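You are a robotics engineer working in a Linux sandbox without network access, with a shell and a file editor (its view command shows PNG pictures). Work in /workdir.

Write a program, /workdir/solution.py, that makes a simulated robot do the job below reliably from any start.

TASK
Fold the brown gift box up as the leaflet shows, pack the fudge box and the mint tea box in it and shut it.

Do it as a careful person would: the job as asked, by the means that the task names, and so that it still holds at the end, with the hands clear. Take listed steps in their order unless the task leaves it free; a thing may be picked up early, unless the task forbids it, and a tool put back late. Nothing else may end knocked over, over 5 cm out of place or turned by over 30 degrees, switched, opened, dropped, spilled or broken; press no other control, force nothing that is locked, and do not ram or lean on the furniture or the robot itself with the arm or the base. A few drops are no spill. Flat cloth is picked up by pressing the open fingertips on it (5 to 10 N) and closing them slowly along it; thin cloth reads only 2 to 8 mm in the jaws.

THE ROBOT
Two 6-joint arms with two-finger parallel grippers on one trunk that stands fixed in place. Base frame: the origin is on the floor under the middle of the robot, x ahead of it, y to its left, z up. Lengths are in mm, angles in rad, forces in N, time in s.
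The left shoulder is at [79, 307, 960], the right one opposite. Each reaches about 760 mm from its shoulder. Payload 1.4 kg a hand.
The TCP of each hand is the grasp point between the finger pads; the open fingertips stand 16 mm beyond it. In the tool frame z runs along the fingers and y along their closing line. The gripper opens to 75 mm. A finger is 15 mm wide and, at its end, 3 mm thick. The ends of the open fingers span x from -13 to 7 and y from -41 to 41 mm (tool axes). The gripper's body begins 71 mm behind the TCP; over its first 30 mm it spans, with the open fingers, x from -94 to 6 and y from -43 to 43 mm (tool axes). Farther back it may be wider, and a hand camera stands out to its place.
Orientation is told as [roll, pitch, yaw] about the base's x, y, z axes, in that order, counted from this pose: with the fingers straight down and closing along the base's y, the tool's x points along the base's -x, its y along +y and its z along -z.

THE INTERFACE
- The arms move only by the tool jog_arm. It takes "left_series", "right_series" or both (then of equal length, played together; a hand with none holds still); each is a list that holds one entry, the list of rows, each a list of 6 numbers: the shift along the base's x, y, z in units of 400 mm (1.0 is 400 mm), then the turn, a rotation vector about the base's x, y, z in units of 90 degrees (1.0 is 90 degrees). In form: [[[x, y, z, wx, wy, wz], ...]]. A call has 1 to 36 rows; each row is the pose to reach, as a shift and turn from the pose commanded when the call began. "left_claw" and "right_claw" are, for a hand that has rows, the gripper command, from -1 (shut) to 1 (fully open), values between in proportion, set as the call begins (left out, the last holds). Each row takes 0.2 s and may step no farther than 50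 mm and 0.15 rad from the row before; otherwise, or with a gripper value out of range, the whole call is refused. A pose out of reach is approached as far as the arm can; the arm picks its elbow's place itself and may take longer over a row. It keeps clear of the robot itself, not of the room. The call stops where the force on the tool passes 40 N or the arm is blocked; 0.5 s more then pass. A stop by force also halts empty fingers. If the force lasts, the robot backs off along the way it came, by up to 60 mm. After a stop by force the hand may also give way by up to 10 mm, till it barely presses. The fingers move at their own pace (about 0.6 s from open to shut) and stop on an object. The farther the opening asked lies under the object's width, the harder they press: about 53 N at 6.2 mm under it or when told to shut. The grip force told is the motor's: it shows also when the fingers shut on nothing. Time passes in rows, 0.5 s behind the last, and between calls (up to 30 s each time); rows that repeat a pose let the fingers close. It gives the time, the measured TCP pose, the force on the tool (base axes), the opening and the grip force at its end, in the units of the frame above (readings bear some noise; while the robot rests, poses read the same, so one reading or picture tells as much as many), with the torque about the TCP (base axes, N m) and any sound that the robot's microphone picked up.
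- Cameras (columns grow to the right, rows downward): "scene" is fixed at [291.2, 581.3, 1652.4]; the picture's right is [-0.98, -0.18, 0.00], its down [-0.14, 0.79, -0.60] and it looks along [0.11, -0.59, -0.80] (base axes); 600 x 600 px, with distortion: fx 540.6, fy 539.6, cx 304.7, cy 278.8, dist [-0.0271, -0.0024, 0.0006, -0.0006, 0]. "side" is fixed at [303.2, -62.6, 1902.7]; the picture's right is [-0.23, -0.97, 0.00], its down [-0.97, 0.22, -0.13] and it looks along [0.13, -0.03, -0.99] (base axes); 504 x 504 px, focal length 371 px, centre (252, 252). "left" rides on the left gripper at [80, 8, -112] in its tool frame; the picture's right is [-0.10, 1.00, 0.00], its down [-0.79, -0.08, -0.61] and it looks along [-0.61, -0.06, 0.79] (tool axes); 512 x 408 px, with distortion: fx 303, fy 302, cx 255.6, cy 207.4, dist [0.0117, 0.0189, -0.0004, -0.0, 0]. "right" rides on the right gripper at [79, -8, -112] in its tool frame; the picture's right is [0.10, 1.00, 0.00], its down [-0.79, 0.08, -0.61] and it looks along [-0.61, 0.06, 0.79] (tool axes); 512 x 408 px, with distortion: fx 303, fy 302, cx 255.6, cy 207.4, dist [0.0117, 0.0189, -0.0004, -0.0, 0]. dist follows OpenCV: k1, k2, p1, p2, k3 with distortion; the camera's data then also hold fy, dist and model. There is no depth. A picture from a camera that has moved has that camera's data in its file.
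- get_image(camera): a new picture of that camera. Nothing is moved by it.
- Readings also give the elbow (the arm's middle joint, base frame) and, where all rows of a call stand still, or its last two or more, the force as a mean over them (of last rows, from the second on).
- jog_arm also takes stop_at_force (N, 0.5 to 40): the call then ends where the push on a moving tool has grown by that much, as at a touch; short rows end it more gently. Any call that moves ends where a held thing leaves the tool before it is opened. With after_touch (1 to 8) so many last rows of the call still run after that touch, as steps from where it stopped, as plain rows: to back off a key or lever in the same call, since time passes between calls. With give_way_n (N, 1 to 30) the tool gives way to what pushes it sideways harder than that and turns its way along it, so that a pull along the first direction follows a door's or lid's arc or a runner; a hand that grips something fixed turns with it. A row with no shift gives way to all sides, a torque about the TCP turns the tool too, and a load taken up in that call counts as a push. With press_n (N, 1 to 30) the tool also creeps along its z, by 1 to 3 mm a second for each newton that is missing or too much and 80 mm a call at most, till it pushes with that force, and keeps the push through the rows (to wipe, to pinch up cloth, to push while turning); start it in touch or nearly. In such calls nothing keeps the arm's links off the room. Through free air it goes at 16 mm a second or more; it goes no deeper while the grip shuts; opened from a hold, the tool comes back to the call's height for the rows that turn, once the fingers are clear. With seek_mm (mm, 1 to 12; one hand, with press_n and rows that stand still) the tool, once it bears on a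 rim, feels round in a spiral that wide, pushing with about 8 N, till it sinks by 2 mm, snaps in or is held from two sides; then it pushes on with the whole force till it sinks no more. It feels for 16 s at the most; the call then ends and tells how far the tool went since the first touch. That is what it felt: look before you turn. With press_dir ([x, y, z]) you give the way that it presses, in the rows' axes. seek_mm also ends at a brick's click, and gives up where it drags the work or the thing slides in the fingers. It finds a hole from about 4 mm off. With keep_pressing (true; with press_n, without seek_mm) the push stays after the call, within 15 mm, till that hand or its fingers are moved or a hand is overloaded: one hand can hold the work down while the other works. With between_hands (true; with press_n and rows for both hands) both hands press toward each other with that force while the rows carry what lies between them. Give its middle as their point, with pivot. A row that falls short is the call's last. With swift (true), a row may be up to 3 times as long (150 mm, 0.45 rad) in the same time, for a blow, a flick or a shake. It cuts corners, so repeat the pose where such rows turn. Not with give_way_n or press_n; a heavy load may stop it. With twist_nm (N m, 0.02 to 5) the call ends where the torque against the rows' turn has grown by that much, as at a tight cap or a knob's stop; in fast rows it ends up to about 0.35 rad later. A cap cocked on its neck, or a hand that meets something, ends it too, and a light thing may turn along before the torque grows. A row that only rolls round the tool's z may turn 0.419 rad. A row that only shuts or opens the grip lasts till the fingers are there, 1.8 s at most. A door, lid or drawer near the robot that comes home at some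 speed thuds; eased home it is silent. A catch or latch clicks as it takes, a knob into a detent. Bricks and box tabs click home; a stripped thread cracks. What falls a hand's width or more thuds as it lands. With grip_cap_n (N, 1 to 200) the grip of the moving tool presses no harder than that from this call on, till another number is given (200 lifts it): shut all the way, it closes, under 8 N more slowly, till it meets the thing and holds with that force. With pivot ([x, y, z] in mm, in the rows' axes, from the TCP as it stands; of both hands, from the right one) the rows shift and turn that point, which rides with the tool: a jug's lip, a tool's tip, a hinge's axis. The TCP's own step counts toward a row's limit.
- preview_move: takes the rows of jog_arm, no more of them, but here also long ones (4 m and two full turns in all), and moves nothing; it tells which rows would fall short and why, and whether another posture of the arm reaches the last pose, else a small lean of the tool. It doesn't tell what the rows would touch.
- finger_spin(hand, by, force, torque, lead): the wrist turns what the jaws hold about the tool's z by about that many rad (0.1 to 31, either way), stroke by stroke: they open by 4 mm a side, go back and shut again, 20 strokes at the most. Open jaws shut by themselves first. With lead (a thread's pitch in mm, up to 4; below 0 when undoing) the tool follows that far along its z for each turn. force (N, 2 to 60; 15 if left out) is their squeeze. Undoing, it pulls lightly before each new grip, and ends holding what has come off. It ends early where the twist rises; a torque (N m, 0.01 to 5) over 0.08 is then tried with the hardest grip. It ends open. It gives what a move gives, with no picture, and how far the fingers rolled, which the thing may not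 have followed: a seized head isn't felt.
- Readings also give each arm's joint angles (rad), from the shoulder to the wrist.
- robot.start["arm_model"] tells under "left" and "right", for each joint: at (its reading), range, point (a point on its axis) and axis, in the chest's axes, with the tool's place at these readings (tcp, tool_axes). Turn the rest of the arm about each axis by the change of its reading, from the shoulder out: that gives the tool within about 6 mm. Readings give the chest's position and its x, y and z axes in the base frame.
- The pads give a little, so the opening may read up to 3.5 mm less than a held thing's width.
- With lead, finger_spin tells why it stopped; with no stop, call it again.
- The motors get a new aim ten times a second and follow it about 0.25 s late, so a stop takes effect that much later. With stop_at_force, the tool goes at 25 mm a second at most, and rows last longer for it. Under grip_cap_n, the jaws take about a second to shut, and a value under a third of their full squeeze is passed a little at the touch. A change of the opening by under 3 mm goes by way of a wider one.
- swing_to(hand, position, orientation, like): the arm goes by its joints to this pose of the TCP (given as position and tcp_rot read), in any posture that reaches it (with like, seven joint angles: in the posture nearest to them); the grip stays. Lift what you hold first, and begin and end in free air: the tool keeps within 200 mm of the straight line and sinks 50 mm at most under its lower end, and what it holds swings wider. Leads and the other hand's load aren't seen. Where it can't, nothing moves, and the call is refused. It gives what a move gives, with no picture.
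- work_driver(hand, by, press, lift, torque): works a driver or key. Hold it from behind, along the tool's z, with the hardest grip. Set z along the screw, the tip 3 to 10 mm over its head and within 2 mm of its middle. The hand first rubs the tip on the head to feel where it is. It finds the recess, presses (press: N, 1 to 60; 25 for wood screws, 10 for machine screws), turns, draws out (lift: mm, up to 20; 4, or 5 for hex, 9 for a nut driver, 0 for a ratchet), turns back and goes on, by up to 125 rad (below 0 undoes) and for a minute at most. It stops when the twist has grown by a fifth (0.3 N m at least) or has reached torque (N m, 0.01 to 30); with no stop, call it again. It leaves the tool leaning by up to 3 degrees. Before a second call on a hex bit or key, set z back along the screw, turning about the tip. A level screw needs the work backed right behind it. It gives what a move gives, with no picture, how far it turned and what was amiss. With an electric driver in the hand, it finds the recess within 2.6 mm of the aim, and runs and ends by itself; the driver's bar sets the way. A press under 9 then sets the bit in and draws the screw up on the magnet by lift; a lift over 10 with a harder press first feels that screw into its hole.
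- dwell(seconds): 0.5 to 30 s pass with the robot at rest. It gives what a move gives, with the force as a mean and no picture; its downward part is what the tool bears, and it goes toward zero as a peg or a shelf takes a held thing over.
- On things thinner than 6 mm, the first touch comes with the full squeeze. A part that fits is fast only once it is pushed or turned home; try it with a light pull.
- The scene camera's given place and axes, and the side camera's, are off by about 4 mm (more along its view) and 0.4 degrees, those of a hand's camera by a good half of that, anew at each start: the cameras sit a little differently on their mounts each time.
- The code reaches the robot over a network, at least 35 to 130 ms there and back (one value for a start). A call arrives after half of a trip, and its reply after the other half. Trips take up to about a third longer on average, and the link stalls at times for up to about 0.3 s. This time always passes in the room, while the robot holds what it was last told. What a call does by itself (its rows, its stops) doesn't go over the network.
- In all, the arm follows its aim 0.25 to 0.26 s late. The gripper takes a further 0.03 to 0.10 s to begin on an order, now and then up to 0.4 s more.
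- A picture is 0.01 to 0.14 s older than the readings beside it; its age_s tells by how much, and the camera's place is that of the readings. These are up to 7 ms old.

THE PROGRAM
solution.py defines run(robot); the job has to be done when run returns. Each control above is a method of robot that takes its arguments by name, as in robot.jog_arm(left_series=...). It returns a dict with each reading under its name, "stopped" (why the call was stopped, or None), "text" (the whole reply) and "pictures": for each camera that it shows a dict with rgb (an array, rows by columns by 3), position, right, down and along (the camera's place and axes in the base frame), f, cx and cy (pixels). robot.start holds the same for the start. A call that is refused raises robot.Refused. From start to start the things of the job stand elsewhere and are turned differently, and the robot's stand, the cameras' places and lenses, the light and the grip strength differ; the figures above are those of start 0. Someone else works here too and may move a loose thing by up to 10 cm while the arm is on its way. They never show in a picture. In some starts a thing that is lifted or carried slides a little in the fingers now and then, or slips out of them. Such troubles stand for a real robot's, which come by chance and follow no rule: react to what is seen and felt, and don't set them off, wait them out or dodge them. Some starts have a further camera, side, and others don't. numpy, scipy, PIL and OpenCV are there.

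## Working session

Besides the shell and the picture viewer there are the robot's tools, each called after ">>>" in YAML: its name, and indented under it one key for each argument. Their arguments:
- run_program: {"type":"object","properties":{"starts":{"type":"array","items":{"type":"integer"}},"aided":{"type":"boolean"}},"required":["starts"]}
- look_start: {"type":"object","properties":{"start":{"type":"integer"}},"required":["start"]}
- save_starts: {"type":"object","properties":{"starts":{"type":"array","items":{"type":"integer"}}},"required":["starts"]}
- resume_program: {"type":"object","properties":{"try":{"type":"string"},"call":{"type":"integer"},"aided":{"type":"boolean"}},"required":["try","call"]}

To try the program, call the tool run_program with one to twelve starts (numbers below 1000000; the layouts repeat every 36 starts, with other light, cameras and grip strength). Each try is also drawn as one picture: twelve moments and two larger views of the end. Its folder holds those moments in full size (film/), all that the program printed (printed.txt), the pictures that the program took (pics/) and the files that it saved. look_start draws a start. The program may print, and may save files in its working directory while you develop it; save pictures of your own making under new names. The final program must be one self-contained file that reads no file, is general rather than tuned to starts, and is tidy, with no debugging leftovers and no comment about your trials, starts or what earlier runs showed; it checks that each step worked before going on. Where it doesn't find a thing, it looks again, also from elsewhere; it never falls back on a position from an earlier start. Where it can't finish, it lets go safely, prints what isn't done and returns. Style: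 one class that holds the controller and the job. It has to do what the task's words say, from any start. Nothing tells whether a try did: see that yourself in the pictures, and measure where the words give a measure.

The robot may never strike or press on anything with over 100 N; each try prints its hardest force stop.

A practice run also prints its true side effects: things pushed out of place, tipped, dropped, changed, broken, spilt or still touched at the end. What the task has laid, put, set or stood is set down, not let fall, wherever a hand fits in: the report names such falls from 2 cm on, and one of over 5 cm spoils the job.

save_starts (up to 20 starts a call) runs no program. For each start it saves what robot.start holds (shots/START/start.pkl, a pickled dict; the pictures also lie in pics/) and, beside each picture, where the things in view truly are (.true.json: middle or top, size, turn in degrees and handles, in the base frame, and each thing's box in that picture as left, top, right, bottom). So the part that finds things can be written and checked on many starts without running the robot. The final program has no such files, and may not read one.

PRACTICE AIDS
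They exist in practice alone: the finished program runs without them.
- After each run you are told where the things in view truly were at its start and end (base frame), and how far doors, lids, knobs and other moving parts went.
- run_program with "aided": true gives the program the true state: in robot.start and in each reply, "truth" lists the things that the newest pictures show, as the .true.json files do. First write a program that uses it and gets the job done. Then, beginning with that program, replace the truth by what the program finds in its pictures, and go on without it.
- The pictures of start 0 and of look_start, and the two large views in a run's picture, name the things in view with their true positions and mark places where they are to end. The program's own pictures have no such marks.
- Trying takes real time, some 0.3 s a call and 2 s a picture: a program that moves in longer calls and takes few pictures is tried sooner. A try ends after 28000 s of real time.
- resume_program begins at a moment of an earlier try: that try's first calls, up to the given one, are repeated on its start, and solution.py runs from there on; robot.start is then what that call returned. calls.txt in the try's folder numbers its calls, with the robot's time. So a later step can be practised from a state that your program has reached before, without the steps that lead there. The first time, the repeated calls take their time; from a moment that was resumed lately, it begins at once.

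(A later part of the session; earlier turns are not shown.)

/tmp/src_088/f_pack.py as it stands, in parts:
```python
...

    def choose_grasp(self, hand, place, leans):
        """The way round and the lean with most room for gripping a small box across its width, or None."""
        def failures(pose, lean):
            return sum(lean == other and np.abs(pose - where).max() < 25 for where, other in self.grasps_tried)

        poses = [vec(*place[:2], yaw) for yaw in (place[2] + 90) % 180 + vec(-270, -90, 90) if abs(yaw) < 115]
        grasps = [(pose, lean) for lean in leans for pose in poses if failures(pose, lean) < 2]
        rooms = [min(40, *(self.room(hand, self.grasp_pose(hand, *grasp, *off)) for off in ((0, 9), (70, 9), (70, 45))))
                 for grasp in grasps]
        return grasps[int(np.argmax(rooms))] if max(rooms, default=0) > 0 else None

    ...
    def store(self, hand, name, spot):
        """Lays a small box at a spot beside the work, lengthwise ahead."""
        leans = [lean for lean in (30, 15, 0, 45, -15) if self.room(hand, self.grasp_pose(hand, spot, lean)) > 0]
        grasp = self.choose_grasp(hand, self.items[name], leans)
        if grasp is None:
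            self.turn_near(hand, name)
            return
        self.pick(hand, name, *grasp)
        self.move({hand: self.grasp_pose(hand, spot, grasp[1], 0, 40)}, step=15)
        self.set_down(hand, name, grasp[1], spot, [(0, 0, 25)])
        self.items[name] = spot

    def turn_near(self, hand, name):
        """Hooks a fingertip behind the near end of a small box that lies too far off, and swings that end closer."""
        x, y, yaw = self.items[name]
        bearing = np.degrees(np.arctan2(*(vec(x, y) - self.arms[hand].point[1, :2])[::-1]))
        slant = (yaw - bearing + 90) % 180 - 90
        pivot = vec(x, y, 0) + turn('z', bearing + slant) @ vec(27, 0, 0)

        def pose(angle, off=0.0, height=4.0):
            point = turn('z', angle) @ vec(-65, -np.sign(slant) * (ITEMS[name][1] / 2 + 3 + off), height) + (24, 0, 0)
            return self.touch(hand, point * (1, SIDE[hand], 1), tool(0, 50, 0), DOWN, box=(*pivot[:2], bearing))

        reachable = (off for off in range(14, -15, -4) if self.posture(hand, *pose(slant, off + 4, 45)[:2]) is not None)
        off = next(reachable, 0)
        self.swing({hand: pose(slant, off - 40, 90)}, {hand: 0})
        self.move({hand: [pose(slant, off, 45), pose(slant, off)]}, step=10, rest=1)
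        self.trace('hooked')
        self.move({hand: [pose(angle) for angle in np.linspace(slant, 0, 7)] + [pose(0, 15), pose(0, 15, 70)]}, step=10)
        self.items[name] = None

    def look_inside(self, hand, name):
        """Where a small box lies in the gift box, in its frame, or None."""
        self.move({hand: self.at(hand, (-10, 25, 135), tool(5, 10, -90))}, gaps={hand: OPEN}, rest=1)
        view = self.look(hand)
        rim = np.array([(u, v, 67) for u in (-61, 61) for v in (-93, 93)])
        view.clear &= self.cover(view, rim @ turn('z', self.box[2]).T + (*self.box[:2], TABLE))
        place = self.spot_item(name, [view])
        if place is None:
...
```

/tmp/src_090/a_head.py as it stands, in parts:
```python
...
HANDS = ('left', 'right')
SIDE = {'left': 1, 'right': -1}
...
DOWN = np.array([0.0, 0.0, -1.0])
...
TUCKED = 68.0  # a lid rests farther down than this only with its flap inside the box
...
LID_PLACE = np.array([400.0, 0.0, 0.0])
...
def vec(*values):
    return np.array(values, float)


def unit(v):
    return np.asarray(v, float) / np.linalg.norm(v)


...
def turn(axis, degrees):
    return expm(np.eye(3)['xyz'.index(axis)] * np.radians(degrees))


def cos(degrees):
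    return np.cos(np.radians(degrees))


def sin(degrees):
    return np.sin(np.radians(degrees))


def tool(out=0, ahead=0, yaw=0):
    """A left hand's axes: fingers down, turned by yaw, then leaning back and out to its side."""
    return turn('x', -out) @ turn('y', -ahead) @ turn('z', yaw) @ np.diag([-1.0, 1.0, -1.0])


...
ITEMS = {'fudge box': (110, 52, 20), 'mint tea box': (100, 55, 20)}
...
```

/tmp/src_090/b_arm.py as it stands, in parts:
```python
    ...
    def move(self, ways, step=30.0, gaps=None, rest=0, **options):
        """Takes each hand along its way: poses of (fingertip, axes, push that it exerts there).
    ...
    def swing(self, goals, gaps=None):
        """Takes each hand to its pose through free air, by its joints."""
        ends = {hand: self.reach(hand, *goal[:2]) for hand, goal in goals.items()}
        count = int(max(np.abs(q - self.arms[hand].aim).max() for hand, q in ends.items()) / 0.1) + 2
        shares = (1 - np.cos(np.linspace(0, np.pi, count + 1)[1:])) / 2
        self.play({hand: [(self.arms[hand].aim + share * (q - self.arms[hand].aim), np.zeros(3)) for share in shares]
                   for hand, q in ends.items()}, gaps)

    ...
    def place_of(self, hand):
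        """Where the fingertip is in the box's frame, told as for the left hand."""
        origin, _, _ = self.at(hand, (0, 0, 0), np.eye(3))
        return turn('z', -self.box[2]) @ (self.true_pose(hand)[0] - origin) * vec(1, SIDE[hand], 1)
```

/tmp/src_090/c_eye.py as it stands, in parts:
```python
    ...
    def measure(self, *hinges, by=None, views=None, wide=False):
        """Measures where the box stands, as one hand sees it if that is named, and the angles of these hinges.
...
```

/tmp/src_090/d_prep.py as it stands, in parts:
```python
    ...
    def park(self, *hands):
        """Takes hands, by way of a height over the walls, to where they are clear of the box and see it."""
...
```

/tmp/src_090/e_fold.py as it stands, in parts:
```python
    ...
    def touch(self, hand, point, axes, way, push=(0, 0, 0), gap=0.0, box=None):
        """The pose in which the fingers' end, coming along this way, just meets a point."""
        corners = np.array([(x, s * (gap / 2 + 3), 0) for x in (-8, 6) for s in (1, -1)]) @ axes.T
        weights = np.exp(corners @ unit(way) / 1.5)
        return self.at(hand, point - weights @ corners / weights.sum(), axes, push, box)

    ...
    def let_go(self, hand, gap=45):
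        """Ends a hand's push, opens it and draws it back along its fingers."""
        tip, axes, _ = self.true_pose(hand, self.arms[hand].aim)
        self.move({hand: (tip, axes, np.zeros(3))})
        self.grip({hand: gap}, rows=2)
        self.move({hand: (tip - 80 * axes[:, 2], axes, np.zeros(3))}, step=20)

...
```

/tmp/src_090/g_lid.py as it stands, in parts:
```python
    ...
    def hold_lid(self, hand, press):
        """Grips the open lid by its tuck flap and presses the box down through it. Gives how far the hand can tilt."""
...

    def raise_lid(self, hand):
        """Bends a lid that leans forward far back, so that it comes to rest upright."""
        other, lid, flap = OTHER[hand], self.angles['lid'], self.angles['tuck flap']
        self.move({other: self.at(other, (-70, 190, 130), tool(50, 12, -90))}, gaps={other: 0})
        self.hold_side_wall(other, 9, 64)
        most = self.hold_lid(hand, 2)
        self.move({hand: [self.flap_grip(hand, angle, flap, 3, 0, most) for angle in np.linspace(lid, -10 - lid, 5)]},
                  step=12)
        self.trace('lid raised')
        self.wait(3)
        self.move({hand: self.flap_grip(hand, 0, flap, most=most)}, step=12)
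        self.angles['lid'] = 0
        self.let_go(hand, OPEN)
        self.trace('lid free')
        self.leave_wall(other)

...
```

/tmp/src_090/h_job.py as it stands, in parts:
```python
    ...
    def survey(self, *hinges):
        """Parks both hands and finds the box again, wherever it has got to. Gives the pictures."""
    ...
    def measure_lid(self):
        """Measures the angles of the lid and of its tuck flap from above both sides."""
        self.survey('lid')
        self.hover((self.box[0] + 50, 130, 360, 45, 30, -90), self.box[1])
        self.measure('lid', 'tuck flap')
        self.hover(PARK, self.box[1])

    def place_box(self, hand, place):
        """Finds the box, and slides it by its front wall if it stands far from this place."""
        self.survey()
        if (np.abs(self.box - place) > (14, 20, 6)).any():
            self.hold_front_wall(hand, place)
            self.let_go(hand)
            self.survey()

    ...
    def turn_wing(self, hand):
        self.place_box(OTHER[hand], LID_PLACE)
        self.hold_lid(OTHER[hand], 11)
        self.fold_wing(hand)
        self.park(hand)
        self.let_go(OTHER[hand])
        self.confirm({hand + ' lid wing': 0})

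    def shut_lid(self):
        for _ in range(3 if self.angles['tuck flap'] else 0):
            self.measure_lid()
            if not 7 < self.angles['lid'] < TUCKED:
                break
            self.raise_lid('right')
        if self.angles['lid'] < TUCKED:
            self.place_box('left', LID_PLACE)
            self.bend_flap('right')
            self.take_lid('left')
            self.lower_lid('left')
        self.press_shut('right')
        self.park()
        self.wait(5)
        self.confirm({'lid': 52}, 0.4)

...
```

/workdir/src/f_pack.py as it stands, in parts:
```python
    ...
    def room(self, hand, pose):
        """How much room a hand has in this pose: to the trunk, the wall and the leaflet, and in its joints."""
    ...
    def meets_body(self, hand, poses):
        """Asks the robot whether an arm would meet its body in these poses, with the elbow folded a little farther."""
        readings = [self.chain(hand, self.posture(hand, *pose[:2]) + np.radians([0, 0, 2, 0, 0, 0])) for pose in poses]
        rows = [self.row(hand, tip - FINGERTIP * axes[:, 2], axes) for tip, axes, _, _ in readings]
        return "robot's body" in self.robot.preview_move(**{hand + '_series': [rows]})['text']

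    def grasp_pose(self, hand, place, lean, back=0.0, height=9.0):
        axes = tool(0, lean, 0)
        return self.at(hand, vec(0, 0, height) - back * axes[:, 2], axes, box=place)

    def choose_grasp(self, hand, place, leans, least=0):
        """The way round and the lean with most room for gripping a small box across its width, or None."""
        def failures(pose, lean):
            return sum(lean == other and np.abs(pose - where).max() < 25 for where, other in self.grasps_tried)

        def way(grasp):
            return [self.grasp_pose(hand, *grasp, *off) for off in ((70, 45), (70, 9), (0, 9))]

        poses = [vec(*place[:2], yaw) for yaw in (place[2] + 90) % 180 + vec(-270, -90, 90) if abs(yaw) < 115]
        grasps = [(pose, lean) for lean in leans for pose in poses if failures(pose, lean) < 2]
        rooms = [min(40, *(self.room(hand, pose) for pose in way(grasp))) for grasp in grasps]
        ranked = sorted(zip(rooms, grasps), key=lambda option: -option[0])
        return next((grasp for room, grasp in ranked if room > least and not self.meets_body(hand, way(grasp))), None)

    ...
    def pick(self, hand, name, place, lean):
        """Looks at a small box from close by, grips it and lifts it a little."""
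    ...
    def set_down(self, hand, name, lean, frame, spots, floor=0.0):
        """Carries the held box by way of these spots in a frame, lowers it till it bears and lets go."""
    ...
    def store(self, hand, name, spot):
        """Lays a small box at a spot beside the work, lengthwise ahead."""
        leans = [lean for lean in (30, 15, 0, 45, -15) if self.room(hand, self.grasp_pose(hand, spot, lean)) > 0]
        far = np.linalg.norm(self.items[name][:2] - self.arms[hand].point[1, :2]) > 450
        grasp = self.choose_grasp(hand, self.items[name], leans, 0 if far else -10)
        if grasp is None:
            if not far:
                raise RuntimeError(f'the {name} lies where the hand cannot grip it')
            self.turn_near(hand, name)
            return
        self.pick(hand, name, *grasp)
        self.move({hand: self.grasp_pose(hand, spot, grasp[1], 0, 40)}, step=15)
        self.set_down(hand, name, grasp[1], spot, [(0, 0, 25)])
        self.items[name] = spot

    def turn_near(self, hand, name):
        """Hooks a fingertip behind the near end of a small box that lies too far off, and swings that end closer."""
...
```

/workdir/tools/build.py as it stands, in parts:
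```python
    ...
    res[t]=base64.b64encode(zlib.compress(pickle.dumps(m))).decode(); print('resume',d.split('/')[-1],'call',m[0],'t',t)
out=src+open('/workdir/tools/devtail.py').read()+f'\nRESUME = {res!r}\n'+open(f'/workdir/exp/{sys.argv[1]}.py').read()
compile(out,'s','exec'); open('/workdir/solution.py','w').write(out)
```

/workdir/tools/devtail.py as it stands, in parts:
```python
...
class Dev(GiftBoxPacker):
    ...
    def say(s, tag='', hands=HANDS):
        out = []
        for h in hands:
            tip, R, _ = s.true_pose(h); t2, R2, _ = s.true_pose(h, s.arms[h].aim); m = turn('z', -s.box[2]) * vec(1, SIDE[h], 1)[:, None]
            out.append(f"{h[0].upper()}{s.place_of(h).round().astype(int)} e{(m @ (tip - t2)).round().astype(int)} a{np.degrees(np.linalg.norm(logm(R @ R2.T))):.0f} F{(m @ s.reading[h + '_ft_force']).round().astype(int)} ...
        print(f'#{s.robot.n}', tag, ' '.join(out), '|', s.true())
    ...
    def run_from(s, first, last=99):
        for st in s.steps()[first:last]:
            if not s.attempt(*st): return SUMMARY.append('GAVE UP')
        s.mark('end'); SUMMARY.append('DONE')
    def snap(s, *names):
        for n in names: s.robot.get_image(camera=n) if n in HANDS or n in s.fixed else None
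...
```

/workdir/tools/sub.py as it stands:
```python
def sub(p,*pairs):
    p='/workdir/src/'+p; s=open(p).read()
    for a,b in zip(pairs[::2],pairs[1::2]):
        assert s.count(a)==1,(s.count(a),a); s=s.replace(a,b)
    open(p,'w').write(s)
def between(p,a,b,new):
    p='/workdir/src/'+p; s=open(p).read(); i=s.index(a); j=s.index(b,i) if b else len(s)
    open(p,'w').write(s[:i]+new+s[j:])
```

```bash
cd /workdir; cat > /tmp/e1.py <<'E'
import sys; sys.path.insert(0,'/workdir/tools')
from sub import *
sub('g_lid.py', '''    def raise_lid(self, hand):''', '''    def shove_box(self, place):
        """Slides the folded box to a place between both hands, which press on its sides with shut fingers."""
        def go(*stages, **options):
            self.move({hand: [self.touch(hand, vec(0, 105 + off, 35 + 2 * off), axes, inward, force * inward, box=box)
                              for box, off, force in stages] for hand in HANDS}, **options)

        axes, inward = tool(30, -8, 0), vec(0, -1, 0)
        go((self.box, 45, 0), gaps=dict.fromkeys(HANDS, 0))
        go((self.box, 20, 0), (self.box, 0, 0), (self.box, 0, 6), step=10, rest=1)
        self.trace('clasped')
        go(*((box, 0, 6) for box in np.linspace(self.box, place, 5)), step=12, rest=1)
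        self.trace('shoved')
        go((place, 0, 0), (place, 20, 0), (place, 45, 0), step=15)
        self.box = place.copy()

    def raise_lid(self, hand):''')
sub('h_job.py', '''        """Measures the angles of the lid and of its tuck flap from above both sides."""''', '''        """Measures the angles of the lid, its tuck flap and its wings from above both sides."""''',
'''        self.measure('lid', 'tuck flap')''', '''        self.measure('lid', 'tuck flap', 'left lid wing', 'right lid wing')''',
'''    def place_box(self, hand, place):
        """Finds the box, and slides it by its front wall if it stands far from this place."""
        self.survey()
        if (np.abs(self.box - place) > (14, 20, 6)).any():''','''    def stands_at(self, place):
        return (np.abs(self.box - place) < (14, 20, 6)).all()

    def place_box(self, hand, place):
        """Finds the box, and slides it by its front wall if it stands far from this place."""
        self.survey()
        if not self.stands_at(place):''')
between('h_job.py','    def shut_lid(self):',"        if self.angles['lid'] < TUCKED:\n            self.place_box",'''    def reopen_lid(self):
        """Puts the box back in its place, stands an untucked lid upright and folds in wings that have spread."""
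        for _ in range(5):
            self.measure_lid()
            if not self.stands_at(LID_PLACE):
                self.shove_box(LID_PLACE)
            elif 7 < self.angles['lid'] < TUCKED:
                self.raise_lid('right')
            else:
                break
        for hand in HANDS:
            if self.angles['lid'] < TUCKED and self.angles[hand + ' lid wing'] < 80:
                self.turn_wing(hand)

    def shut_lid(self):
        if self.angles['tuck flap']:
            self.reopen_lid()
''')
E
python3 /tmp/e1.py; cat > exp/lw.py <<'E'
def experiment(g):
    global MAX_FAILS
    MAX_FAILS = 3
    Dev.only = 'lid|tuck'; Dev.fine = 0
    g.angles.update({'lid': 0, 'tuck flap': 0}); g.items = dict.fromkeys(ITEMS); g.grasps_tried = []
    def trace(s, tag): s.say(tag, [h for h in HANDS if s.place_of(h)[1] < 290] or HANDS)
    Dev.trace = trace
    g.say('start'); g.let_go('left'); g.park()
    g.hold_lid('right', 11)
    hand = 'left'
    def pose(angle, offset=(0, 0, 0), f=0):
        way = vec(cos(angle), sin(angle), 0)
        return g.touch(hand, vec(69, 92, 150) + 44 * vec(-sin(angle), cos(angle), 0) - 1.5 * way + offset, tool(5, 35, 0), way, f * way)
    g.move({hand: [pose(90, (-60, 0, 60)), pose(90, (-40, -18, 0)), pose(90, (0, -18, 0))]}, gaps={hand: 0})
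    g.move({hand: [pose(a, f=1) for a in np.linspace(90, WING, 5)]}, step=10, rest=3)
    g.say('spread')
    g.move({hand: [pose(80), pose(80, (-30, -10, 0)), pose(80, (-60, 0, 50))]}); g.park(hand); g.let_go('right'); g.park(); g.snap('left', 'scene'); g.say('ready')
    g.run_from(16)
WING = 15
E
python3 tools/build.py lw 047_start14 wings
```

```text
resume 047_start14 call 421 t 707.9
```

>>> resume_program:
  try: "047_start14"
  call: 421
  aided: true

```text
start 14: the program ran to its end; ended at 1067 s after 238 calls; force stops 0; side effects: none; picture: runs/093_start14/film.png
truly, at the start (base frame, mm): brown gift box middle [305.0, -44.0, 741.0], turned -75.0 degrees; fudge box middle [209.0, 333.0, 750.0], turned -4.0 degrees; brown gift box inside top [309.0, -43.0, 743.0], turned -75.0 degrees; mint tea box middle [247.0, -374.0, 750.0], turned 145.0 degrees; brown gift box left outer wall middle [268.0, 87.0, 741.0], turned to 0.0 degrees (shut 90.0, open 0.0); brown gift box left back ear middle [362.0, 105.0, 741.0], turned to 0.0 degrees (shut 90.0, open 0.0); brown gift box left wall top middle [259.0, 122.0, 741.0], turned to 0.0 degrees (shut 90.0, open 0.0); brown gift box left inner wall middle [249.0, 156.0, 741.0], turned to 0.0 degrees (shut 90.0, open 0.0); brown gift box back wall middle [398.0, -18.0, 741.0], turned to -0.0 degrees (shut 90.0, open 0.0); brown gift box left front ear middle [179.0, 55.0, 741.0], turned to -0.0 degrees (shut 90.0, open 0.0); brown gift box left lid wing middle [459.0, 119.0, 741.0], turned to 0.0 degrees (shut 90.0, open 0.0); brown gift box right front ear middle [247.0, -193.0, 741.0], turned to -0.0 degrees (shut 90.0, open 0.0); brown gift box right outer wall middle [341.0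, -175.0, 741.0], turned to 0.0 degrees (shut 90.0, open 0.0); brown gift box right wall top middle [351.0, -210.0, 741.0], turned to 0.0 degrees (shut 90.0, open 0.0); brown gift box front wall middle [212.0, -70.0, 741.0], turned to 0.0 degrees (shut 90.0, open 0.0); brown gift box lid middle [489.0, 7.0, 741.0], turned to -0.0 degrees (shut 90.0, open 0.0)
truly, at the end (base frame, mm): brown gift box middle [410.0, 36.0, 741.0], turned -102.0 degrees; fudge box middle [426.0, 79.0, 753.0], turned -12.0 degrees; brown gift box inside top [414.0, 36.0, 743.0], turned -102.0 degrees; mint tea box middle [413.0, -5.0, 753.0], turned 166.0 degrees; brown gift box right wall top middle [390.0, -62.0, 807.0], turned to 77.8 degrees (shut 90.0, open 0.0); brown gift box right lid wing middle [424.0, -61.0, 868.0], turned to 89.6 degrees (shut 90.0, open 0.0); brown gift box right front ear middle [355.0, -54.0, 773.0], turned to 89.6 degrees (shut 90.0, open 0.0); brown gift box right outer wall middle [389.0, -65.0, 774.0], turned to 89.7 degrees (shut 90.0, open 0.0); brown gift box right inner wall middle [391.0, -58.0, 776.0], turned to 101.5 degrees (shut 90.0, open 0.0); brown gift box right back ear middle [424.0, -69.0, 772.0], turned to 89.6 degrees (shut 90.0, open 0.0); brown gift box left lid wing middle [470.0, 133.0, 868.0], turned to 52.1 degrees (shut 90.0, open 0.0); brown gift box tuck flap middle [435.0, 31.0, 940.0], turned to 68.0 degrees (shut 90.0, open 0.0); brown gift box front wall middle [348.0, 49.0, 774.0], turned to 89.9 degrees (shut 90.0, open 0.0); brown gift box lid middle [467.0, 24.0, 869.0], turned to 3.3 degrees (shut 90.0, open 0.0); brown gift box left wall top middle [431.0, 134.0, 806.0], turned to 94.9 degrees (shut 90.0, open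 0.0); brown gift box back wall middle [472.0, 23.0, 774.0], turned to 91.1 degrees (shut 90.0, open 0.0)
truly, parts that move: brown gift box left outer wall turns from 90 (shut) to 0 (open) degrees: 0 at the start, 0 to 90.4 on the way, 89.6 at the end; brown gift box left back ear turns from 90 (shut) to 0 (open) degrees: 0 at the start, 0 to 89.6 on the way, 89.6 at the end; brown gift box left wall top turns from 90 (shut) to 0 (open) degrees: 0 at the start, 0 to 95.6 on the way, 94.9 at the end; brown gift box left inner wall turns from 90 (shut) to 0 (open) degrees: 0 at the start, 0 to 97.8 on the way, 85 at the end; brown gift box back wall turns from 90 (shut) to 0 (open) degrees: -0 at the start, -0 to 91.2 on the way, 91.1 at the end; brown gift box left front ear turns from 90 (shut) to 0 (open) degrees: -0 at the start, -0 to 90 on the way, 89.6 at the end; brown gift box left lid wing turns from 90 (shut) to 0 (open) degrees: 0 at the start, 0 to 86.7 on the way, 52.1 at the end; brown gift box right front ear turns from 90 (shut) to 0 (open) degrees: -0 at the start, -0 to 89.9 on the way, 89.6 at the end
[16 #477 lower_lid<shut_lid: the tuck flap slipped from the fingers] [16 #577 lower_lid<shut_lid: the tuck flap slipped from the fingers] [16 #659 lower_lid<shut_lid: the tuck flap slipped from the fingers] DIED SystemError('enough')
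```

```bash
cd /workdir; cut -c1-190 runs/093_start14/dev.txt | head -120
```

```text
#421 start L[ 74  34 217] e[ 2 -1  2] a1 F[ 0  0 11] g2.2 R[-10 343 191] e[ 0 -2  1] a0 F[3 0 1] g0.0 | Lliwi=87 Rliwi=90 box[396, -4, 742]-1/0
#431 lid held R[ 72  34 233] e[-1 -1 -1] a0 F[-3 -2  7] g2.8 | Lliwi=87 Rliwi=90 box[396, -4, 741]-1/0
#433 spread L[ 49 132 144] e[ 0 -1 -1] a0 F[-3  0  0] g0.0 R[ 72  35 230] e[ 0  0 -5] a1 F[ 2 -1  8] g2.8 | Lliwi=15 Rliwi=90 box[396, -4, 742]-1/0
#441 ready L[-28 345 187] e[-2  0 -3] a1 F[0 0 0] g0.0 R[-13 341 192] e[-3 -4  2] a1 F[2 1 1] g44.7 | Lliwi=42 Rliwi=90 box[396, -4, 741]-1/0
== 16 call 441 t=741 Lliwi=42 Rliwi=90 box[396, -4, 741]-1/0
    tuck the flap in and shut the lid f[404, 40, 753]-1/0 m[407, -43, 753]177/0
#447 EST 0.49 [398.6   0.3  -1.4] d[ 0.6 -0.7 -0.1]  | Lliwi=42 Rliwi=90 box[396, -4, 741]-1/0
#453 lid held R[ 71  35 235] e[-1  0  1] a0 F[-3  0  1] g2.6 | Lliwi=42 Rliwi=90 box[396, -4, 742]-1/0
#454 flap softened 74 R[ 29  34 200] e[-2 -1  2] a1 F[-1  0  4] g3.2 | Lliwi=43 Rliwi=90 tufl=84 box[396, -4, 742]-1/0
#455 flap bent R[  2  34 200] e[-1 -1  2] a1 F[1 0 2] g3.0 | Lliwi=43 li=12 Rliwi=90 tufl=72 box[396, -4, 741]-1/0
#456 flap a R[  6  34 194] e[2 3 1] a1 F[-1  2  1] g10.5 | Lliwi=43 li=10 Rliwi=90 tufl=79 box[396, -4, 741]-1/0
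#457 flap b R[  2  34 170] e[2 3 0] a1 F[-1  2  6] g37.0 | Lliwi=43 li=10 Rliwi=90 tufl=96 box[396, -4, 741]-1/0
#458 flap 4.5 R[  5  34 163] e[3 3 1] a1 F[-1 -1  6] g36.8 | Lliwi=43 li=10 Rliwi=90 tufl=108 box[396, -4, 741]-1/0
#459 upright R[ 22  34 171] e[2 3 3] a1 F[-2  1  2] g36.8 | Lliwi=43 Rliwi=90 tufl=106 box[396, -4, 741]-1/0
#461 astride L[ 53  19 181] e[-4 -3  4] a1 F[-4  0  0] g64.1 R[ 22  35 169] e[2 4 1] a1 F[-2  0  1] g36.7 | Lliwi=43 Rliwi=90 tufl=109 box[396, -4, 741]-1/0
#462 handed L[ 52  17 178] e[-1 -1  5] a1 F[0 2 1] g52.1 R[ 22  34 164] e[ 2  3 -3] a1 F[-2  0  3] g36.7 | Lliwi=43 Rliwi=90 tufl=116 box[396, -4, 741]-1/0
#463 handed L[ 46  17 173] e[-3 -1  0] a1 F[ 4 -1  2] g43.1 R[ 20  35 160] e[ 0  4 -8] a2 F[-1  0  1] g36.7 | Lliwi=43 Rliwi=90 tufl=121 box[396, -4, 741]-1/0
#464 handed L[ 44  17 172] e[-5 -1 -1] a2 F[ 3 -1  4] g43.3 R[ 19  32 162] e[-1  1 -6] a1 F[ 0  0 -1] g36.3 | Lliwi=43 li=2 Rliwi=90 tufl=122 box[396, -4, 741]-1/0
#467 box held L[ 44  18 172] e[-4  0 -2] a2 F[ 4 -1  3] g42.9 R[-45  72  60] e[-3 -1  2] a1 F[ 0 -1  8] g0.0 | Lliwi=43 li=2 Rliwi=90 tufl=122 box[396, -4, 741]-1/0
#468 12 (2.5) L[ 20  18 161] e[-7  0 -5] a2 F[3 0 2] g43.2 R[-44  72  59] e[-2  0  2] a0 F[-1  0  7] g0.0 | Lliwi=43 li=9 Rliwi=90 tufl=127 box[393, -4, 741]0/0
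#469 22 (1.4) L[ 10  19 156] e[-1  1 -1] a1 F[3 1 5] g43.0 R[-44  72  59] e[-2  0  2] a0 F[ 1 -1  7] g0.0 | Lliwi=42 li=14 Rliwi=90 tufl=128 box[392, -3, 741]1/0
   #470 NOTE ['stopped in row 1 (left hand): the held thing left the tool; the commanded pose is now the measured one']
#471 32 (1.7) L[  5  18 150] e[9 0 5] a2 F[4 0 5] g43.4 R[-43  70  58] e[-1 -3  1] a1 F[-1 -1  8] g0.0 | Lliwi=42 li=17 Rliwi=90 tufl=132 box[392, -3, 741]1/0
#474 44 (2.7) L[ -9  16 140] e[10 -2 12] a3 F[ 2 -1  4] g43.4 R[-56 131 112] e[1 1 1] a1 F[ 1 -1 -1] g0.0 | Lliwi=38 li=23 Rliwi=90 tufl=137 box[384, -4, 741]1/0
#475 54 (4.7) L[-11  15 132] e[17 -2 20] a4 F[3 1 5] g43.8 R[-56 131 112] e[1 1 1] a1 F[ 1 -2  0] g0.0 | Lliwi=35 li=28 Rliwi=90 tufl=140 box[384, -4, 742]1/1
#476 62 (6.6) L[ -7  15 131] e[27 -3 32] a7 F[3 1 7] g44.0 R[-56 131 112] e[1 1 1] a1 F[ 1 -1 -1] g0.0 | Lliwi=30 li=30 Rliwi=90 tufl=148 box[384, -4, 742]1/0
#477 FAIL lower_lid<shut_lid L[ 18 190 241] e[-2  0  1] a0 F[3 0 1] g75.1 R[-56 131 112] e[1 1 1] a1 F[ 1 -1 -1] g0.0 | Lliwi=43 li=9 Rliwi=90 tufl=67 box[404, 13, 741]-14/0
Trouble in the step "tuck the flap in and shut the lid": the tuck flap slipped from the fingers.
#493 EST 0.40 [403.1  18.  -14.2] d[  4.5  17.7 -12.7] li=15 | Lliwi=43 li=9 Rliwi=90 tufl=67 box[404, 13, 741]-14/0
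#498 EST 0.56 [406.6  18.1 -14.2] d[ 3.6  0.1 -0. ] li=15 tufl=64 Lliwi=103 Rliwi=89 | Lliwi=43 li=9 Rliwi=90 tufl=67 box[404, 13, 741]-14/0
#501 clasped L[ -4 106  36] e[-1 -2  2] a0 F[2 5 2] g0.2 R[ -4 108  37] e[-1  0  3] a0 F[-1  5  0] g0.0 | Lliwi=63 li=11 Rliwi=90 tufl=67 box[405, 15, 742]-13/0
#502 shoved L[-36  84  32] e[-5  0 -2] a1 F[2 6 0] g0.2 R[ 21 119  36] e[-1 -5  2] a1 F[-2  6  1] g0.0 | Lliwi=64 li=11 Rliwi=90 tufl=67 box[398, -1, 742]2/0
#509 EST 0.55 [395.3   2.2   1.9] d[-4.7  2.2  1.9] li=17 | Lliwi=60 li=11 Rliwi=90 tufl=67 box[398, -3, 741]2/0
#514 EST 0.63 [397.9   0.4   1.6] d[ 2.7 -1.8 -0.3] li=17 tufl=62 Lliwi=98 Rliwi=105 | Lliwi=60 li=11 Rliwi=90 tufl=67 box[398, -3, 741]2/0
#518 box held L[-43  71  66] e[-1  0  4] a1 F[-1  1 12] g0.3 | Lliwi=60 li=11 Rliwi=90 tufl=67 box[398, -3, 741]2/0
#524 lid held L[-43  71  66] e[-1  0  4] a1 F[-2  0 12] g0.3 R[ -5  36 206] e[ 4  1 10] a2 F[-2  2  4] g1.9 | Lliwi=60 li=10 Rliwi=90 tufl=61 box[398, -3, 741]2/0
#525 lid raised L[-42  71  66] e[0 0 4] a1 F[-3  1 11] g0.3 R[100  34 216] e[ 2 -1  3] a2 F[-2  1  3] g1.9 | Lliwi=59 li=-23 Rliwi=90 tufl=65 box[398, -3, 741]2/0
#530 lid free L[-42  71  66] e[ 0 -1  4] a1 F[-2  0 11] g0.3 R[-10 101 239] e[3 1 7] a2 F[ 1 -1  0] g75.0 | Lliwi=59 li=-2 Rliwi=90 tufl=67 box[398, -3, 741]2/0
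#538 EST 0.49 [401.3   1.5   1.5] d[ 3.4  1.1 -0. ] li=-4 | Lliwi=59 li=-2 Rliwi=90 tufl=67 box[398, -3, 741]2/0
#543 EST 0.67 [401.4   1.6   1.4] d[ 0.1  0.1 -0.2] li=-4 tufl=65 Lliwi=162 Rliwi=91 | Lliwi=59 li=-2 Rliwi=90 tufl=67 box[398, -3, 741]2/0
#549 EST 0.56 [400.5   1.1   1.5] d[-0.9 -0.5  0.1]  | Lliwi=59 li=-2 Rliwi=90 tufl=67 box[398, -3, 741]2/0
#555 lid held R[ 44  36 213] e[1 1 1] a0 F[0 1 4] g3.4 | Lliwi=59 li=-4 Rliwi=90 tufl=72 box[397, -3, 741]1/0
#556 flap softened 76 R[ 31  35 196] e[-1  0 -1] a0 F[ 1 -1  5] g4.4 | Lliwi=59 Rliwi=90 tufl=94 box[397, -3, 741]2/0
#557 flap bent R[  3  36 196] e[0 1 0] a1 F[ 2 -1  3] g4.3 | Lliwi=59 li=12 Rliwi=90 tufl=80 box[397, -3, 741]2/0
#558 flap a R[ 18  34 193] e[-1  3 -4] a1 F[-1  0 -2] g10.2 | Lliwi=59 li=2 Rliwi=90 tufl=90 box[397, -3, 741]2/0
#559 flap b R[ 11  33 170] e[-2  2 -4] a1 F[1 0 3] g36.5 | Lliwi=59 li=4 Rliwi=90 tufl=101 box[397, -3, 741]2/0
#560 flap 4.5 R[ 12  33 162] e[ 0  2 -4] a1 F[0 1 2] g36.5 | Lliwi=59 li=5 Rliwi=90 tufl=112 box[397, -3, 741]2/0
#561 upright R[ 20  33 166] e[ 1  2 -1] a1 F[-1  0  1] g36.5 | Lliwi=59 Rliwi=90 tufl=110 box[397, -3, 741]2/0
#563 astride L[ 55  20 179] e[-2 -2  3] a1 F[-4  0  0] g63.9 R[ 20  33 166] e[ 1  2 -1] a1 F[-1  0  0] g36.5 | Lliwi=59 Rliwi=90 tufl=112 box[397, -3, 741]2/0
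#564 handed L[ 51  16 176] e[-2 -2  3] a1 F[2 1 2] g52.1 R[ 19  33 162] e[ 0  2 -5] a1 F[ 0 -1  0] g36.4 | Lliwi=59 Rliwi=90 tufl=116 box[398, -3, 741]2/0
#565 handed L[ 48  16 172] e[-1 -2 -1] a1 F[4 1 1] g42.8 R[ 19  33 160] e[ 0  2 -7] a1 F[-1  0 -1] g36.4 | Lliwi=59 li=3 Rliwi=90 tufl=122 box[398, -3, 741]2/0
#566 handed L[ 47  18 170] e[-2  0 -4] a1 F[ 2 -1  3] g42.8 R[ 17  31 160] e[-2  0 -7] a1 F[0 0 0] g36.4 | Lliwi=59 li=4 Rliwi=90 tufl=124 box[398, -3, 741]2/0
#569 box held L[ 46  19 169] e[-2  1 -5] a1 F[ 4 -1  2] g42.8 R[-43  72  60] e[-1 -1  2] a1 F[ 0 -1  7] g0.0 | Lliwi=59 li=4 Rliwi=90 tufl=125 box[398, -3, 741]2/0
#570 12 (1.9) L[ 18  18 161] e[-9  0 -5] a2 F[ 3 -1  4] g43.2 R[-42  72  60] e[ 0 -1  2] a1 F[1 0 7] g0.0 | Lliwi=59 li=14 Rliwi=90 tufl=123 box[398, -3, 741]2/0
#571 22 (1.0) L[  5  18 153] e[-6  0 -4] a2 F[ 3 -1  4] g43.0 R[-42  72  60] e[ 0 -1  2] a1 F[ 0 -1  6] g0.0 | Lliwi=59 li=21 Rliwi=90 tufl=124 box[398, -3, 741]2/0
#572 32 (1.4) L[  3  17 148] e[7 0 4] a1 F[3 0 4] g43.1 R[-42  72  60] e[ 0 -1  2] a1 F[ 0 -1  6] g0.0 | Lliwi=59 li=22 Rliwi=90 tufl=130 box[397, -3, 741]2/0
#575 44 (2.7) L[ -8  16 140] e[11 -1 11] a3 F[ 2 -1  4] g43.4 R[-57 130 112] e[-1  1  1] a1 F[-1  0 -2] g0.0 | Lliwi=57 li=22 Rliwi=90 tufl=137 box[386, -4, 741]3/0
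#576 54 (5.1) L[ -6  15 135] e[22 -2 23] a5 F[3 1 8] g43.7 R[-57 130 113] e[0 1 2] a1 F[ 0 -1 -1] g0.0 | Lliwi=56 li=24 Rliwi=90 tufl=146 box[380, -5, 742]3/0
#577 FAIL lower_lid<shut_lid L[ 18 188 242] e[-2 -2  2] a0 F[2 0 1] g74.9 R[-56 130 113] e[1 0 2] a1 F[ 0  0 -2] g0.0 | Lliwi=56 li=3 Rliwi=90 tufl=68 box[401, 14, 741]-4/0
Trouble in the step "tuck the flap in and shut the lid": the tuck flap slipped from the fingers.
#591 EST 0.42 [405.4  19.6  -5. ] d[ 4.9 18.5 -6.5] li=10 | Lliwi=56 li=3 Rliwi=90 tufl=68 box[401, 14, 741]-4/0
#596 EST 0.63 [404.6  18.8  -4.5] d[-0.9 -0.8  0.5] li=10 tufl=65 Lliwi=162 Rliwi=93 | Lliwi=56 li=3 Rliwi=90 tufl=68 box[401, 14, 741]-4/0
#600 box held L[-44  70  67] e[-2 -2  5] a1 F[-2  1 11] g0.0 | Lliwi=56 li=3 Rliwi=90 tufl=68 box[401, 14, 741]-4/0
#606 lid held L[-44  69  67] e[-2 -2  5] a1 F[-2  0 13] g0.0 R[ 10  36 207] e[2 1 4] a1 F[ 0 -3  0] g2.4 | Lliwi=56 li=4 Rliwi=90 tufl=69 box[401, 14, 741]-4/0
#607 lid raised L[-43  70  67] e[-1 -2  5] a1 F[-2  1 13] g0.0 R[ 79  36 216] e[3 1 2] a1 F[-2  2  4] g2.4 | Lliwi=56 li=-16 Rliwi=90 tufl=67 box[401, 14, 741]-4/0
#612 lid free L[-43  70  66] e[-1 -2  4] a1 F[-1  1 12] g0.0 R[-12 100 236] e[ 3 -1  7] a2 F[ 1 -1 -1] g75.0 | Lliwi=56 li=2 Rliwi=90 tufl=68 box[401, 14, 741]-4/0
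#620 EST 0.45 [404.3  18.1  -4.5] d[-0.3 -0.7  0. ] li=-1 | Lliwi=56 li=2 Rliwi=90 tufl=68 box[401, 14, 741]-4/0
#625 EST 0.61 [405.4  18.2  -4.5] d[ 1.1  0.1 -0.1] li=-1 tufl=67 Lliwi=162 Rliwi=91 | Lliwi=56 li=2 Rliwi=90 tufl=68 box[401, 14, 741]-4/0
#631 EST 0.46 [404.4  19.2  -4.5] d[-1.  1. -0.]  | Lliwi=56 li=2 Rliwi=90 tufl=68 box[401, 14, 741]-4/0
#637 lid held R[ 34  35 214] e[2 0 4] a1 F[ 2 -1  3] g2.1 | Lliwi=56 Rliwi=90 tufl=68 box[401, 14, 741]-4/0
#638 flap softened 76 R[ 32  36 200] e[1 1 4] a1 F[0 1 5] g2.1 | Lliwi=56 Rliwi=90 tufl=87 box[401, 14, 741]-4/0
#639 flap bent R[  6  36 200] e[2 1 4] a1 F[2 0 4] g2.1 | Lliwi=56 li=12 Rliwi=90 tufl=75 box[401, 14, 741]-4/0
#640 flap a R[ 22  35 201] e[3 4 3] a1 F[-1  1  0] g9.3 | Lliwi=56 Rliwi=90 tufl=84 box[401, 15, 741]-4/0
#641 flap b R[ 14  34 172] e[ 2  3 -3] a1 F[0 1 2] g36.2 | Lliwi=56 li=2 Rliwi=90 tufl=102 box[401, 15, 741]-4/0
#642 flap 4.5 R[ 14  34 162] e[ 2  3 -3] a1 F[0 0 2] g36.5 | Lliwi=56 li=4 Rliwi=90 tufl=112 box[401, 15, 741]-4/0
#643 upright R[ 21  34 167] e[2 3 0] a1 F[-2  2  2] g36.4 | Lliwi=56 Rliwi=90 tufl=111 box[401, 15, 741]-4/0
#645 astride L[ 53  19 178] e[-3 -3  1] a1 F[-6  1 -1] g63.7 R[ 21  34 166] e[ 2  3 -1] a1 F[1 1 1] g36.4 | Lliwi=56 Rliwi=90 tufl=112 box[401, 15, 741]-4/0
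#646 handed L[ 50  16 175] e[-4 -2  2] a2 F[4 0 3] g52.3 R[ 20  33 163] e[ 1  2 -4] a1 F[0 1 1] g36.4 | Lliwi=56 Rliwi=90 tufl=117 box[401, 15, 741]-4/0
#647 handed L[ 50  17 173] e[ 1 -1 -1] a1 F[4 0 1] g43.0 R[ 19  33 161] e[ 0  2 -6] a1 F[1 1 1] g36.1 | Lliwi=56 li=4 Rliwi=90 tufl=124 box[401, 15, 741]-4/0
#648 handed L[ 46  17 170] e[-3 -1 -4] a1 F[ 1 -1  1] g43.0 R[ 19  32 165] e[ 0  1 -2] a0 F[-1  1  0] g36.1 | Lliwi=56 li=6 Rliwi=90 tufl=125 box[401, 15, 741]-4/0
#651 box held L[ 46  18 170] e[-3  0 -4] a1 F[2 0 1] g43.0 R[-43  71  61] e[-1 -2  3] a1 F[-1 -1  6] g0.2 | Lliwi=56 li=6 Rliwi=90 tufl=125 box[401, 15, 741]-4/0
#652 12 (2.0) L[ 19  18 160] e[-8  0 -6] a2 F[4 0 4] g43.4 R[-43  71  61] e[-1 -2  3] a1 F[1 0 8] g0.2 | Lliwi=56 li=14 Rliwi=90 tufl=125 box[401, 15, 741]-4/0
#653 22 (1.6) L[  5  18 153] e[-6  0 -4] a2 F[3 0 4] g43.1 R[-43  71  61] e[-1 -2  3] a1 F[ 1 -1  7] g0.2 | Lliwi=56 li=21 Rliwi=90 tufl=125 box[400, 15, 741]-4/0
#654 32 (1.3) L[  2  18 148] e[6 1 3] a1 F[3 0 4] g43.1 R[-42  71  61] e[ 0 -1  3] a0 F[ 2 -2  6] g0.2 | Lliwi=56 li=22 Rliwi=90 tufl=130 box[400, 15, 741]-4/0
#657 44 (2.4) L[ -7  17 138] e[11 -1 10] a3 F[3 0 5] g43.3 R[-56 131 114] e[1 2 3] a1 F[ 1 -1  0] g0.2 | Lliwi=54 li=23 Rliwi=90 tufl=137 box[389, 15, 741]-3/0
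#658 54 (4.8) L[ -6  17 138] e[22 -1 25] a6 F[3 1 6] g43.7 R[-56 131 114] e[1 2 3] a1 F[ 1 -1 -2] g0.2 | Lliwi=52 li=24 Rliwi=90 tufl=145 box[389, 15, 744]-3/2
#659 FAIL lower_lid<shut_lid L[ 18 189 241] e[-2 -1  1] a1 F[2 0 1] g75.0 R[-56 132 114] e[0 2 2] a0 F[ 2 -2 -1] g0.2 | Lliwi=52 li=3 Rliwi=90 tufl=68 box[410, 36, 741]-12/0
py", line 1890, in run
    try: experiment(g)
         ~~~~~~~~~~^^^
  File "solution.py", line 1914, in experiment
    g.run_from(16)
    ~~~~~~~~~~^^^^
  File "solution.py", line 1877, in run_from
    if not s.attempt(*st): return SUMMARY.append('GAVE UP')
           ~~~~~~~~~^^^^^
  File "solution.py", line 1873, in attempt
    return GiftBoxPacker.attempt(s, what, logged, *a)
           ~~~~~~~~~~~~~~~~~~~~~^^^^^^^^^^^^^^^^^^^^^
  File "solution.py", line 1803, in attempt
    step(*arguments)
    ~~~~^^^^^^^^^^^^
  File "solution.py", line 1870, in logged
    if s.fails >= MAX_FAILS: raise SystemError('enough')
                             ^^^^^^^^^^^^^^^^^^^^^^^^^^^
SystemError: enough

#659 died L[ 18 189 241] e[-2 -1  1] a1 F[2 0 1] g75.0 R[-56 132 114] e[0 2 2] a0 F[ 2 -2 -1] g0.2 | Lliwi=52 li=3 Rliwi=90 tufl=68 box[410, 36, 741]-12/0
```

```bash
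cd /workdir; cat > /tmp/e2.py <<'E'
import sys; sys.path.insert(0,'/workdir/tools')
from sub import *
sub('h_job.py', '''        """Measures the angles of the lid, its tuck flap and its wings from above both sides."""''', '''        """Measures the angles of the lid and of its tuck flap from above both sides."""''',
 '''        self.measure('lid', 'tuck flap', 'left lid wing', 'right lid wing')''', '''        self.measure('lid', 'tuck flap')''',
'''stands an untucked lid upright and folds in wings that have spread."""''', '''stands an untucked lid upright and folds its wings in anew."""''',
'''        for hand in HANDS:
            if self.angles['lid'] < TUCKED and self.angles[hand + ' lid wing'] < 80:
                self.turn_wing(hand)
''','''        for hand in HANDS if self.angles['lid'] < TUCKED else ():
            self.turn_wing(hand)
''')
sub('f_pack.py', '''        grasp = self.choose_grasp(hand, self.items[name], leans, 0 if far else -10)
        if grasp is None:
            if not far:
                raise RuntimeError(f'the {name} lies where the hand cannot grip it')
            self.turn_near(hand, name)
            return
        self.pick(hand, name, *grasp)
        self.move({hand: self.grasp_pose(hand, spot, grasp[1], 0, 40)}, step=15)
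        self.set_down(hand, name, grasp[1], spot, [(0, 0, 25)])
        self.items[name] = spot
''','''        grasp = self.choose_grasp(hand, self.items[name], leans)
        if grasp:
            self.pick(hand, name, *grasp)
            self.move({hand: self.grasp_pose(hand, spot, grasp[1], 0, 40)}, step=15)
            self.set_down(hand, name, grasp[1], spot, [(0, 0, 25)])
            self.items[name] = spot
        elif far:
            self.turn_near(hand, name)
        else:
            self.slide_item(hand, name, spot)

    def slide_item(self, hand, name, spot):
        """Slides a small box that cannot be gripped where it lies some way toward a spot, under the fingertips."""
        def way(end, axes):
            start = np.r_[place[:2], ITEMS[name][2]] + end
            return [self.touch(hand, (start + share * shift - above * DOWN) * mirror, axes, DOWN, push, box=np.zeros(3))
                    for share, above, push in stages]

        def merit(option):
            return min(25, *(self.room(hand, pose) for pose in way(*option)[::2])) + option[0] @ unit(shift) / 8

        place, mirror, none = self.items[name], vec(1, SIDE[hand], 1), np.zeros(3)
        shift = 110 * unit(np.r_[spot[:2] - place[:2], 0])
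        stages = [(0, 50, none), (0, 8, none), (0, 0, 6 * DOWN), (0.1, 0, 6 * DOWN + 2 * unit(shift) * mirror),
                  (1, 0, 6 * DOWN + 2 * unit(shift) * mirror), (1, 0, none), (1, 60, none)]
        options = [(turn('z', place[2]) @ vec(end, 0, 0), tool(out, ahead, yaw)) for end in (-32, 32)
                   for out, ahead in ((0, 0), (0, -30), (-25, 0), (-25, -25)) for yaw in (-45, 0, 45)]
        poses = way(*max(options, key=merit))
        if min(self.room(hand, pose) for pose in poses) < -5 or self.meets_body(hand, poses):
            raise RuntimeError(f'the {name} lies where the hand cannot get at it')
        self.swing({hand: poses[0]}, {hand: 20})
        self.move({hand: poses[1:]}, step=8)
        self.trace('slid')
        self.items[name] = None
''', '''    def choose_grasp(self, hand, place, leans, least=0):''', '''    def choose_grasp(self, hand, place, leans):''',
'''if room > least and''','''if room > 0 and''')
E
python3 /tmp/e2.py; python3 tools/build.py lw 047_start14 wings
```

```text
resume 047_start14 call 421 t 707.9
```

>>> resume_program:
  try: "047_start14"
  call: 421
  aided: true

```text
start 14: the program ran to its end; ended at 1322 s after 391 calls; force stops 0; side effects: none; picture: runs/094_start14/film.png
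truly, at the start (base frame, mm): brown gift box middle [305.0, -44.0, 741.0], turned -75.0 degrees; fudge box middle [209.0, 333.0, 750.0], turned -4.0 degrees; brown gift box inside top [309.0, -43.0, 743.0], turned -75.0 degrees; mint tea box middle [247.0, -374.0, 750.0], turned 145.0 degrees; brown gift box left outer wall middle [268.0, 87.0, 741.0], turned to 0.0 degrees (shut 90.0, open 0.0); brown gift box left back ear middle [362.0, 105.0, 741.0], turned to 0.0 degrees (shut 90.0, open 0.0); brown gift box left wall top middle [259.0, 122.0, 741.0], turned to 0.0 degrees (shut 90.0, open 0.0); brown gift box left inner wall middle [249.0, 156.0, 741.0], turned to 0.0 degrees (shut 90.0, open 0.0); brown gift box back wall middle [398.0, -18.0, 741.0], turned to -0.0 degrees (shut 90.0, open 0.0); brown gift box left front ear middle [179.0, 55.0, 741.0], turned to -0.0 degrees (shut 90.0, open 0.0); brown gift box left lid wing middle [459.0, 119.0, 741.0], turned to 0.0 degrees (shut 90.0, open 0.0); brown gift box right front ear middle [247.0, -193.0, 741.0], turned to -0.0 degrees (shut 90.0, open 0.0); brown gift box right outer wall middle [341.0, -175.0, 741.0], turned to 0.0 degrees (shut 90.0, open 0.0); brown gift box right wall top middle [351.0, -210.0, 741.0], turned to 0.0 degrees (shut 90.0, open 0.0); brown gift box front wall middle [212.0, -70.0, 741.0], turned to 0.0 degrees (shut 90.0, open 0.0); brown gift box lid middle [489.0, 7.0, 741.0], turned to -0.0 degrees (shut 90.0, open 0.0)
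truly, at the end (base frame, mm): brown gift box middle [399.0, -2.0, 741.0], turned -90.0 degrees; box leaflet middle [629.0, -363.0, 873.0], turned -96.0 degrees; brown gift box left wall top middle [398.0, 99.0, 806.0], turned to 92.5 degrees (shut 90.0, open 0.0); brown gift box right wall top middle [399.0, -102.0, 807.0], turned to 77.1 degrees (shut 90.0, open 0.0); brown gift box left outer wall middle [398.0, 102.0, 774.0], turned to 89.6 degrees (shut 90.0, open 0.0); brown gift box right outer wall middle [399.0, -105.0, 774.0], turned to 89.7 degrees (shut 90.0, open 0.0); brown gift box left lid wing middle [396.0, 91.0, 787.0], turned to 89.4 degrees (shut 90.0, open 0.0); brown gift box right lid wing middle [397.0, -93.0, 787.0], turned to 92.4 degrees (shut 90.0, open 0.0); brown gift box right inner wall middle [399.0, -98.0, 776.0], turned to 102.1 degrees (shut 90.0, open 0.0); brown gift box left inner wall middle [398.0, 95.0, 774.0], turned to 86.8 degrees (shut 90.0, open 0.0); brown gift box lid middle [399.0, -2.0, 811.0], turned to 84.6 degrees (shut 90.0, open 0.0); brown gift box tuck flap middle [337.0, -2.0, 787.0], turned to 94.2 degrees (shut 90.0, open 0.0); brown gift box front wall middle [334.0, -2.0, 774.0], turned to 87.7 degrees (shut 90.0, open 0.0); brown gift box back wall middle [462.0, -1.0, 774.0], turned to 91.2 degrees (shut 90.0, open 0.0)
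truly, parts that move: brown gift box left outer wall turns from 90 (shut) to 0 (open) degrees: 0 at the start, 0 to 90.4 on the way, 89.6 at the end; brown gift box left back ear turns from 90 (shut) to 0 (open) degrees: 0 at the start, 0 to 89.6 on the way, 89.5 at the end; brown gift box left wall top turns from 90 (shut) to 0 (open) degrees: 0 at the start, 0 to 95.5 on the way, 92.5 at the end; brown gift box left inner wall turns from 90 (shut) to 0 (open) degrees: 0 at the start, 0 to 97.8 on the way, 86.8 at the end; brown gift box back wall turns from 90 (shut) to 0 (open) degrees: -0 at the start, -0 to 91.2 on the way, 91.2 at the end; brown gift box left front ear turns from 90 (shut) to 0 (open) degrees: -0 at the start, -0 to 90 on the way, 89.6 at the end; brown gift box left lid wing turns from 90 (shut) to 0 (open) degrees: 0 at the start, 0 to 151.9 on the way, 89.4 at the end; brown gift box right front ear turns from 90 (shut) to 0 (open) degrees: -0 at the start, -0 to 90 on the way, 89.6 at the end
[16 #476 lower_lid<shut_lid: the tuck flap slipped from the fingers] [16 #636 lower_lid<shut_lid: the tuck flap slipped from the fingers] DONE
```

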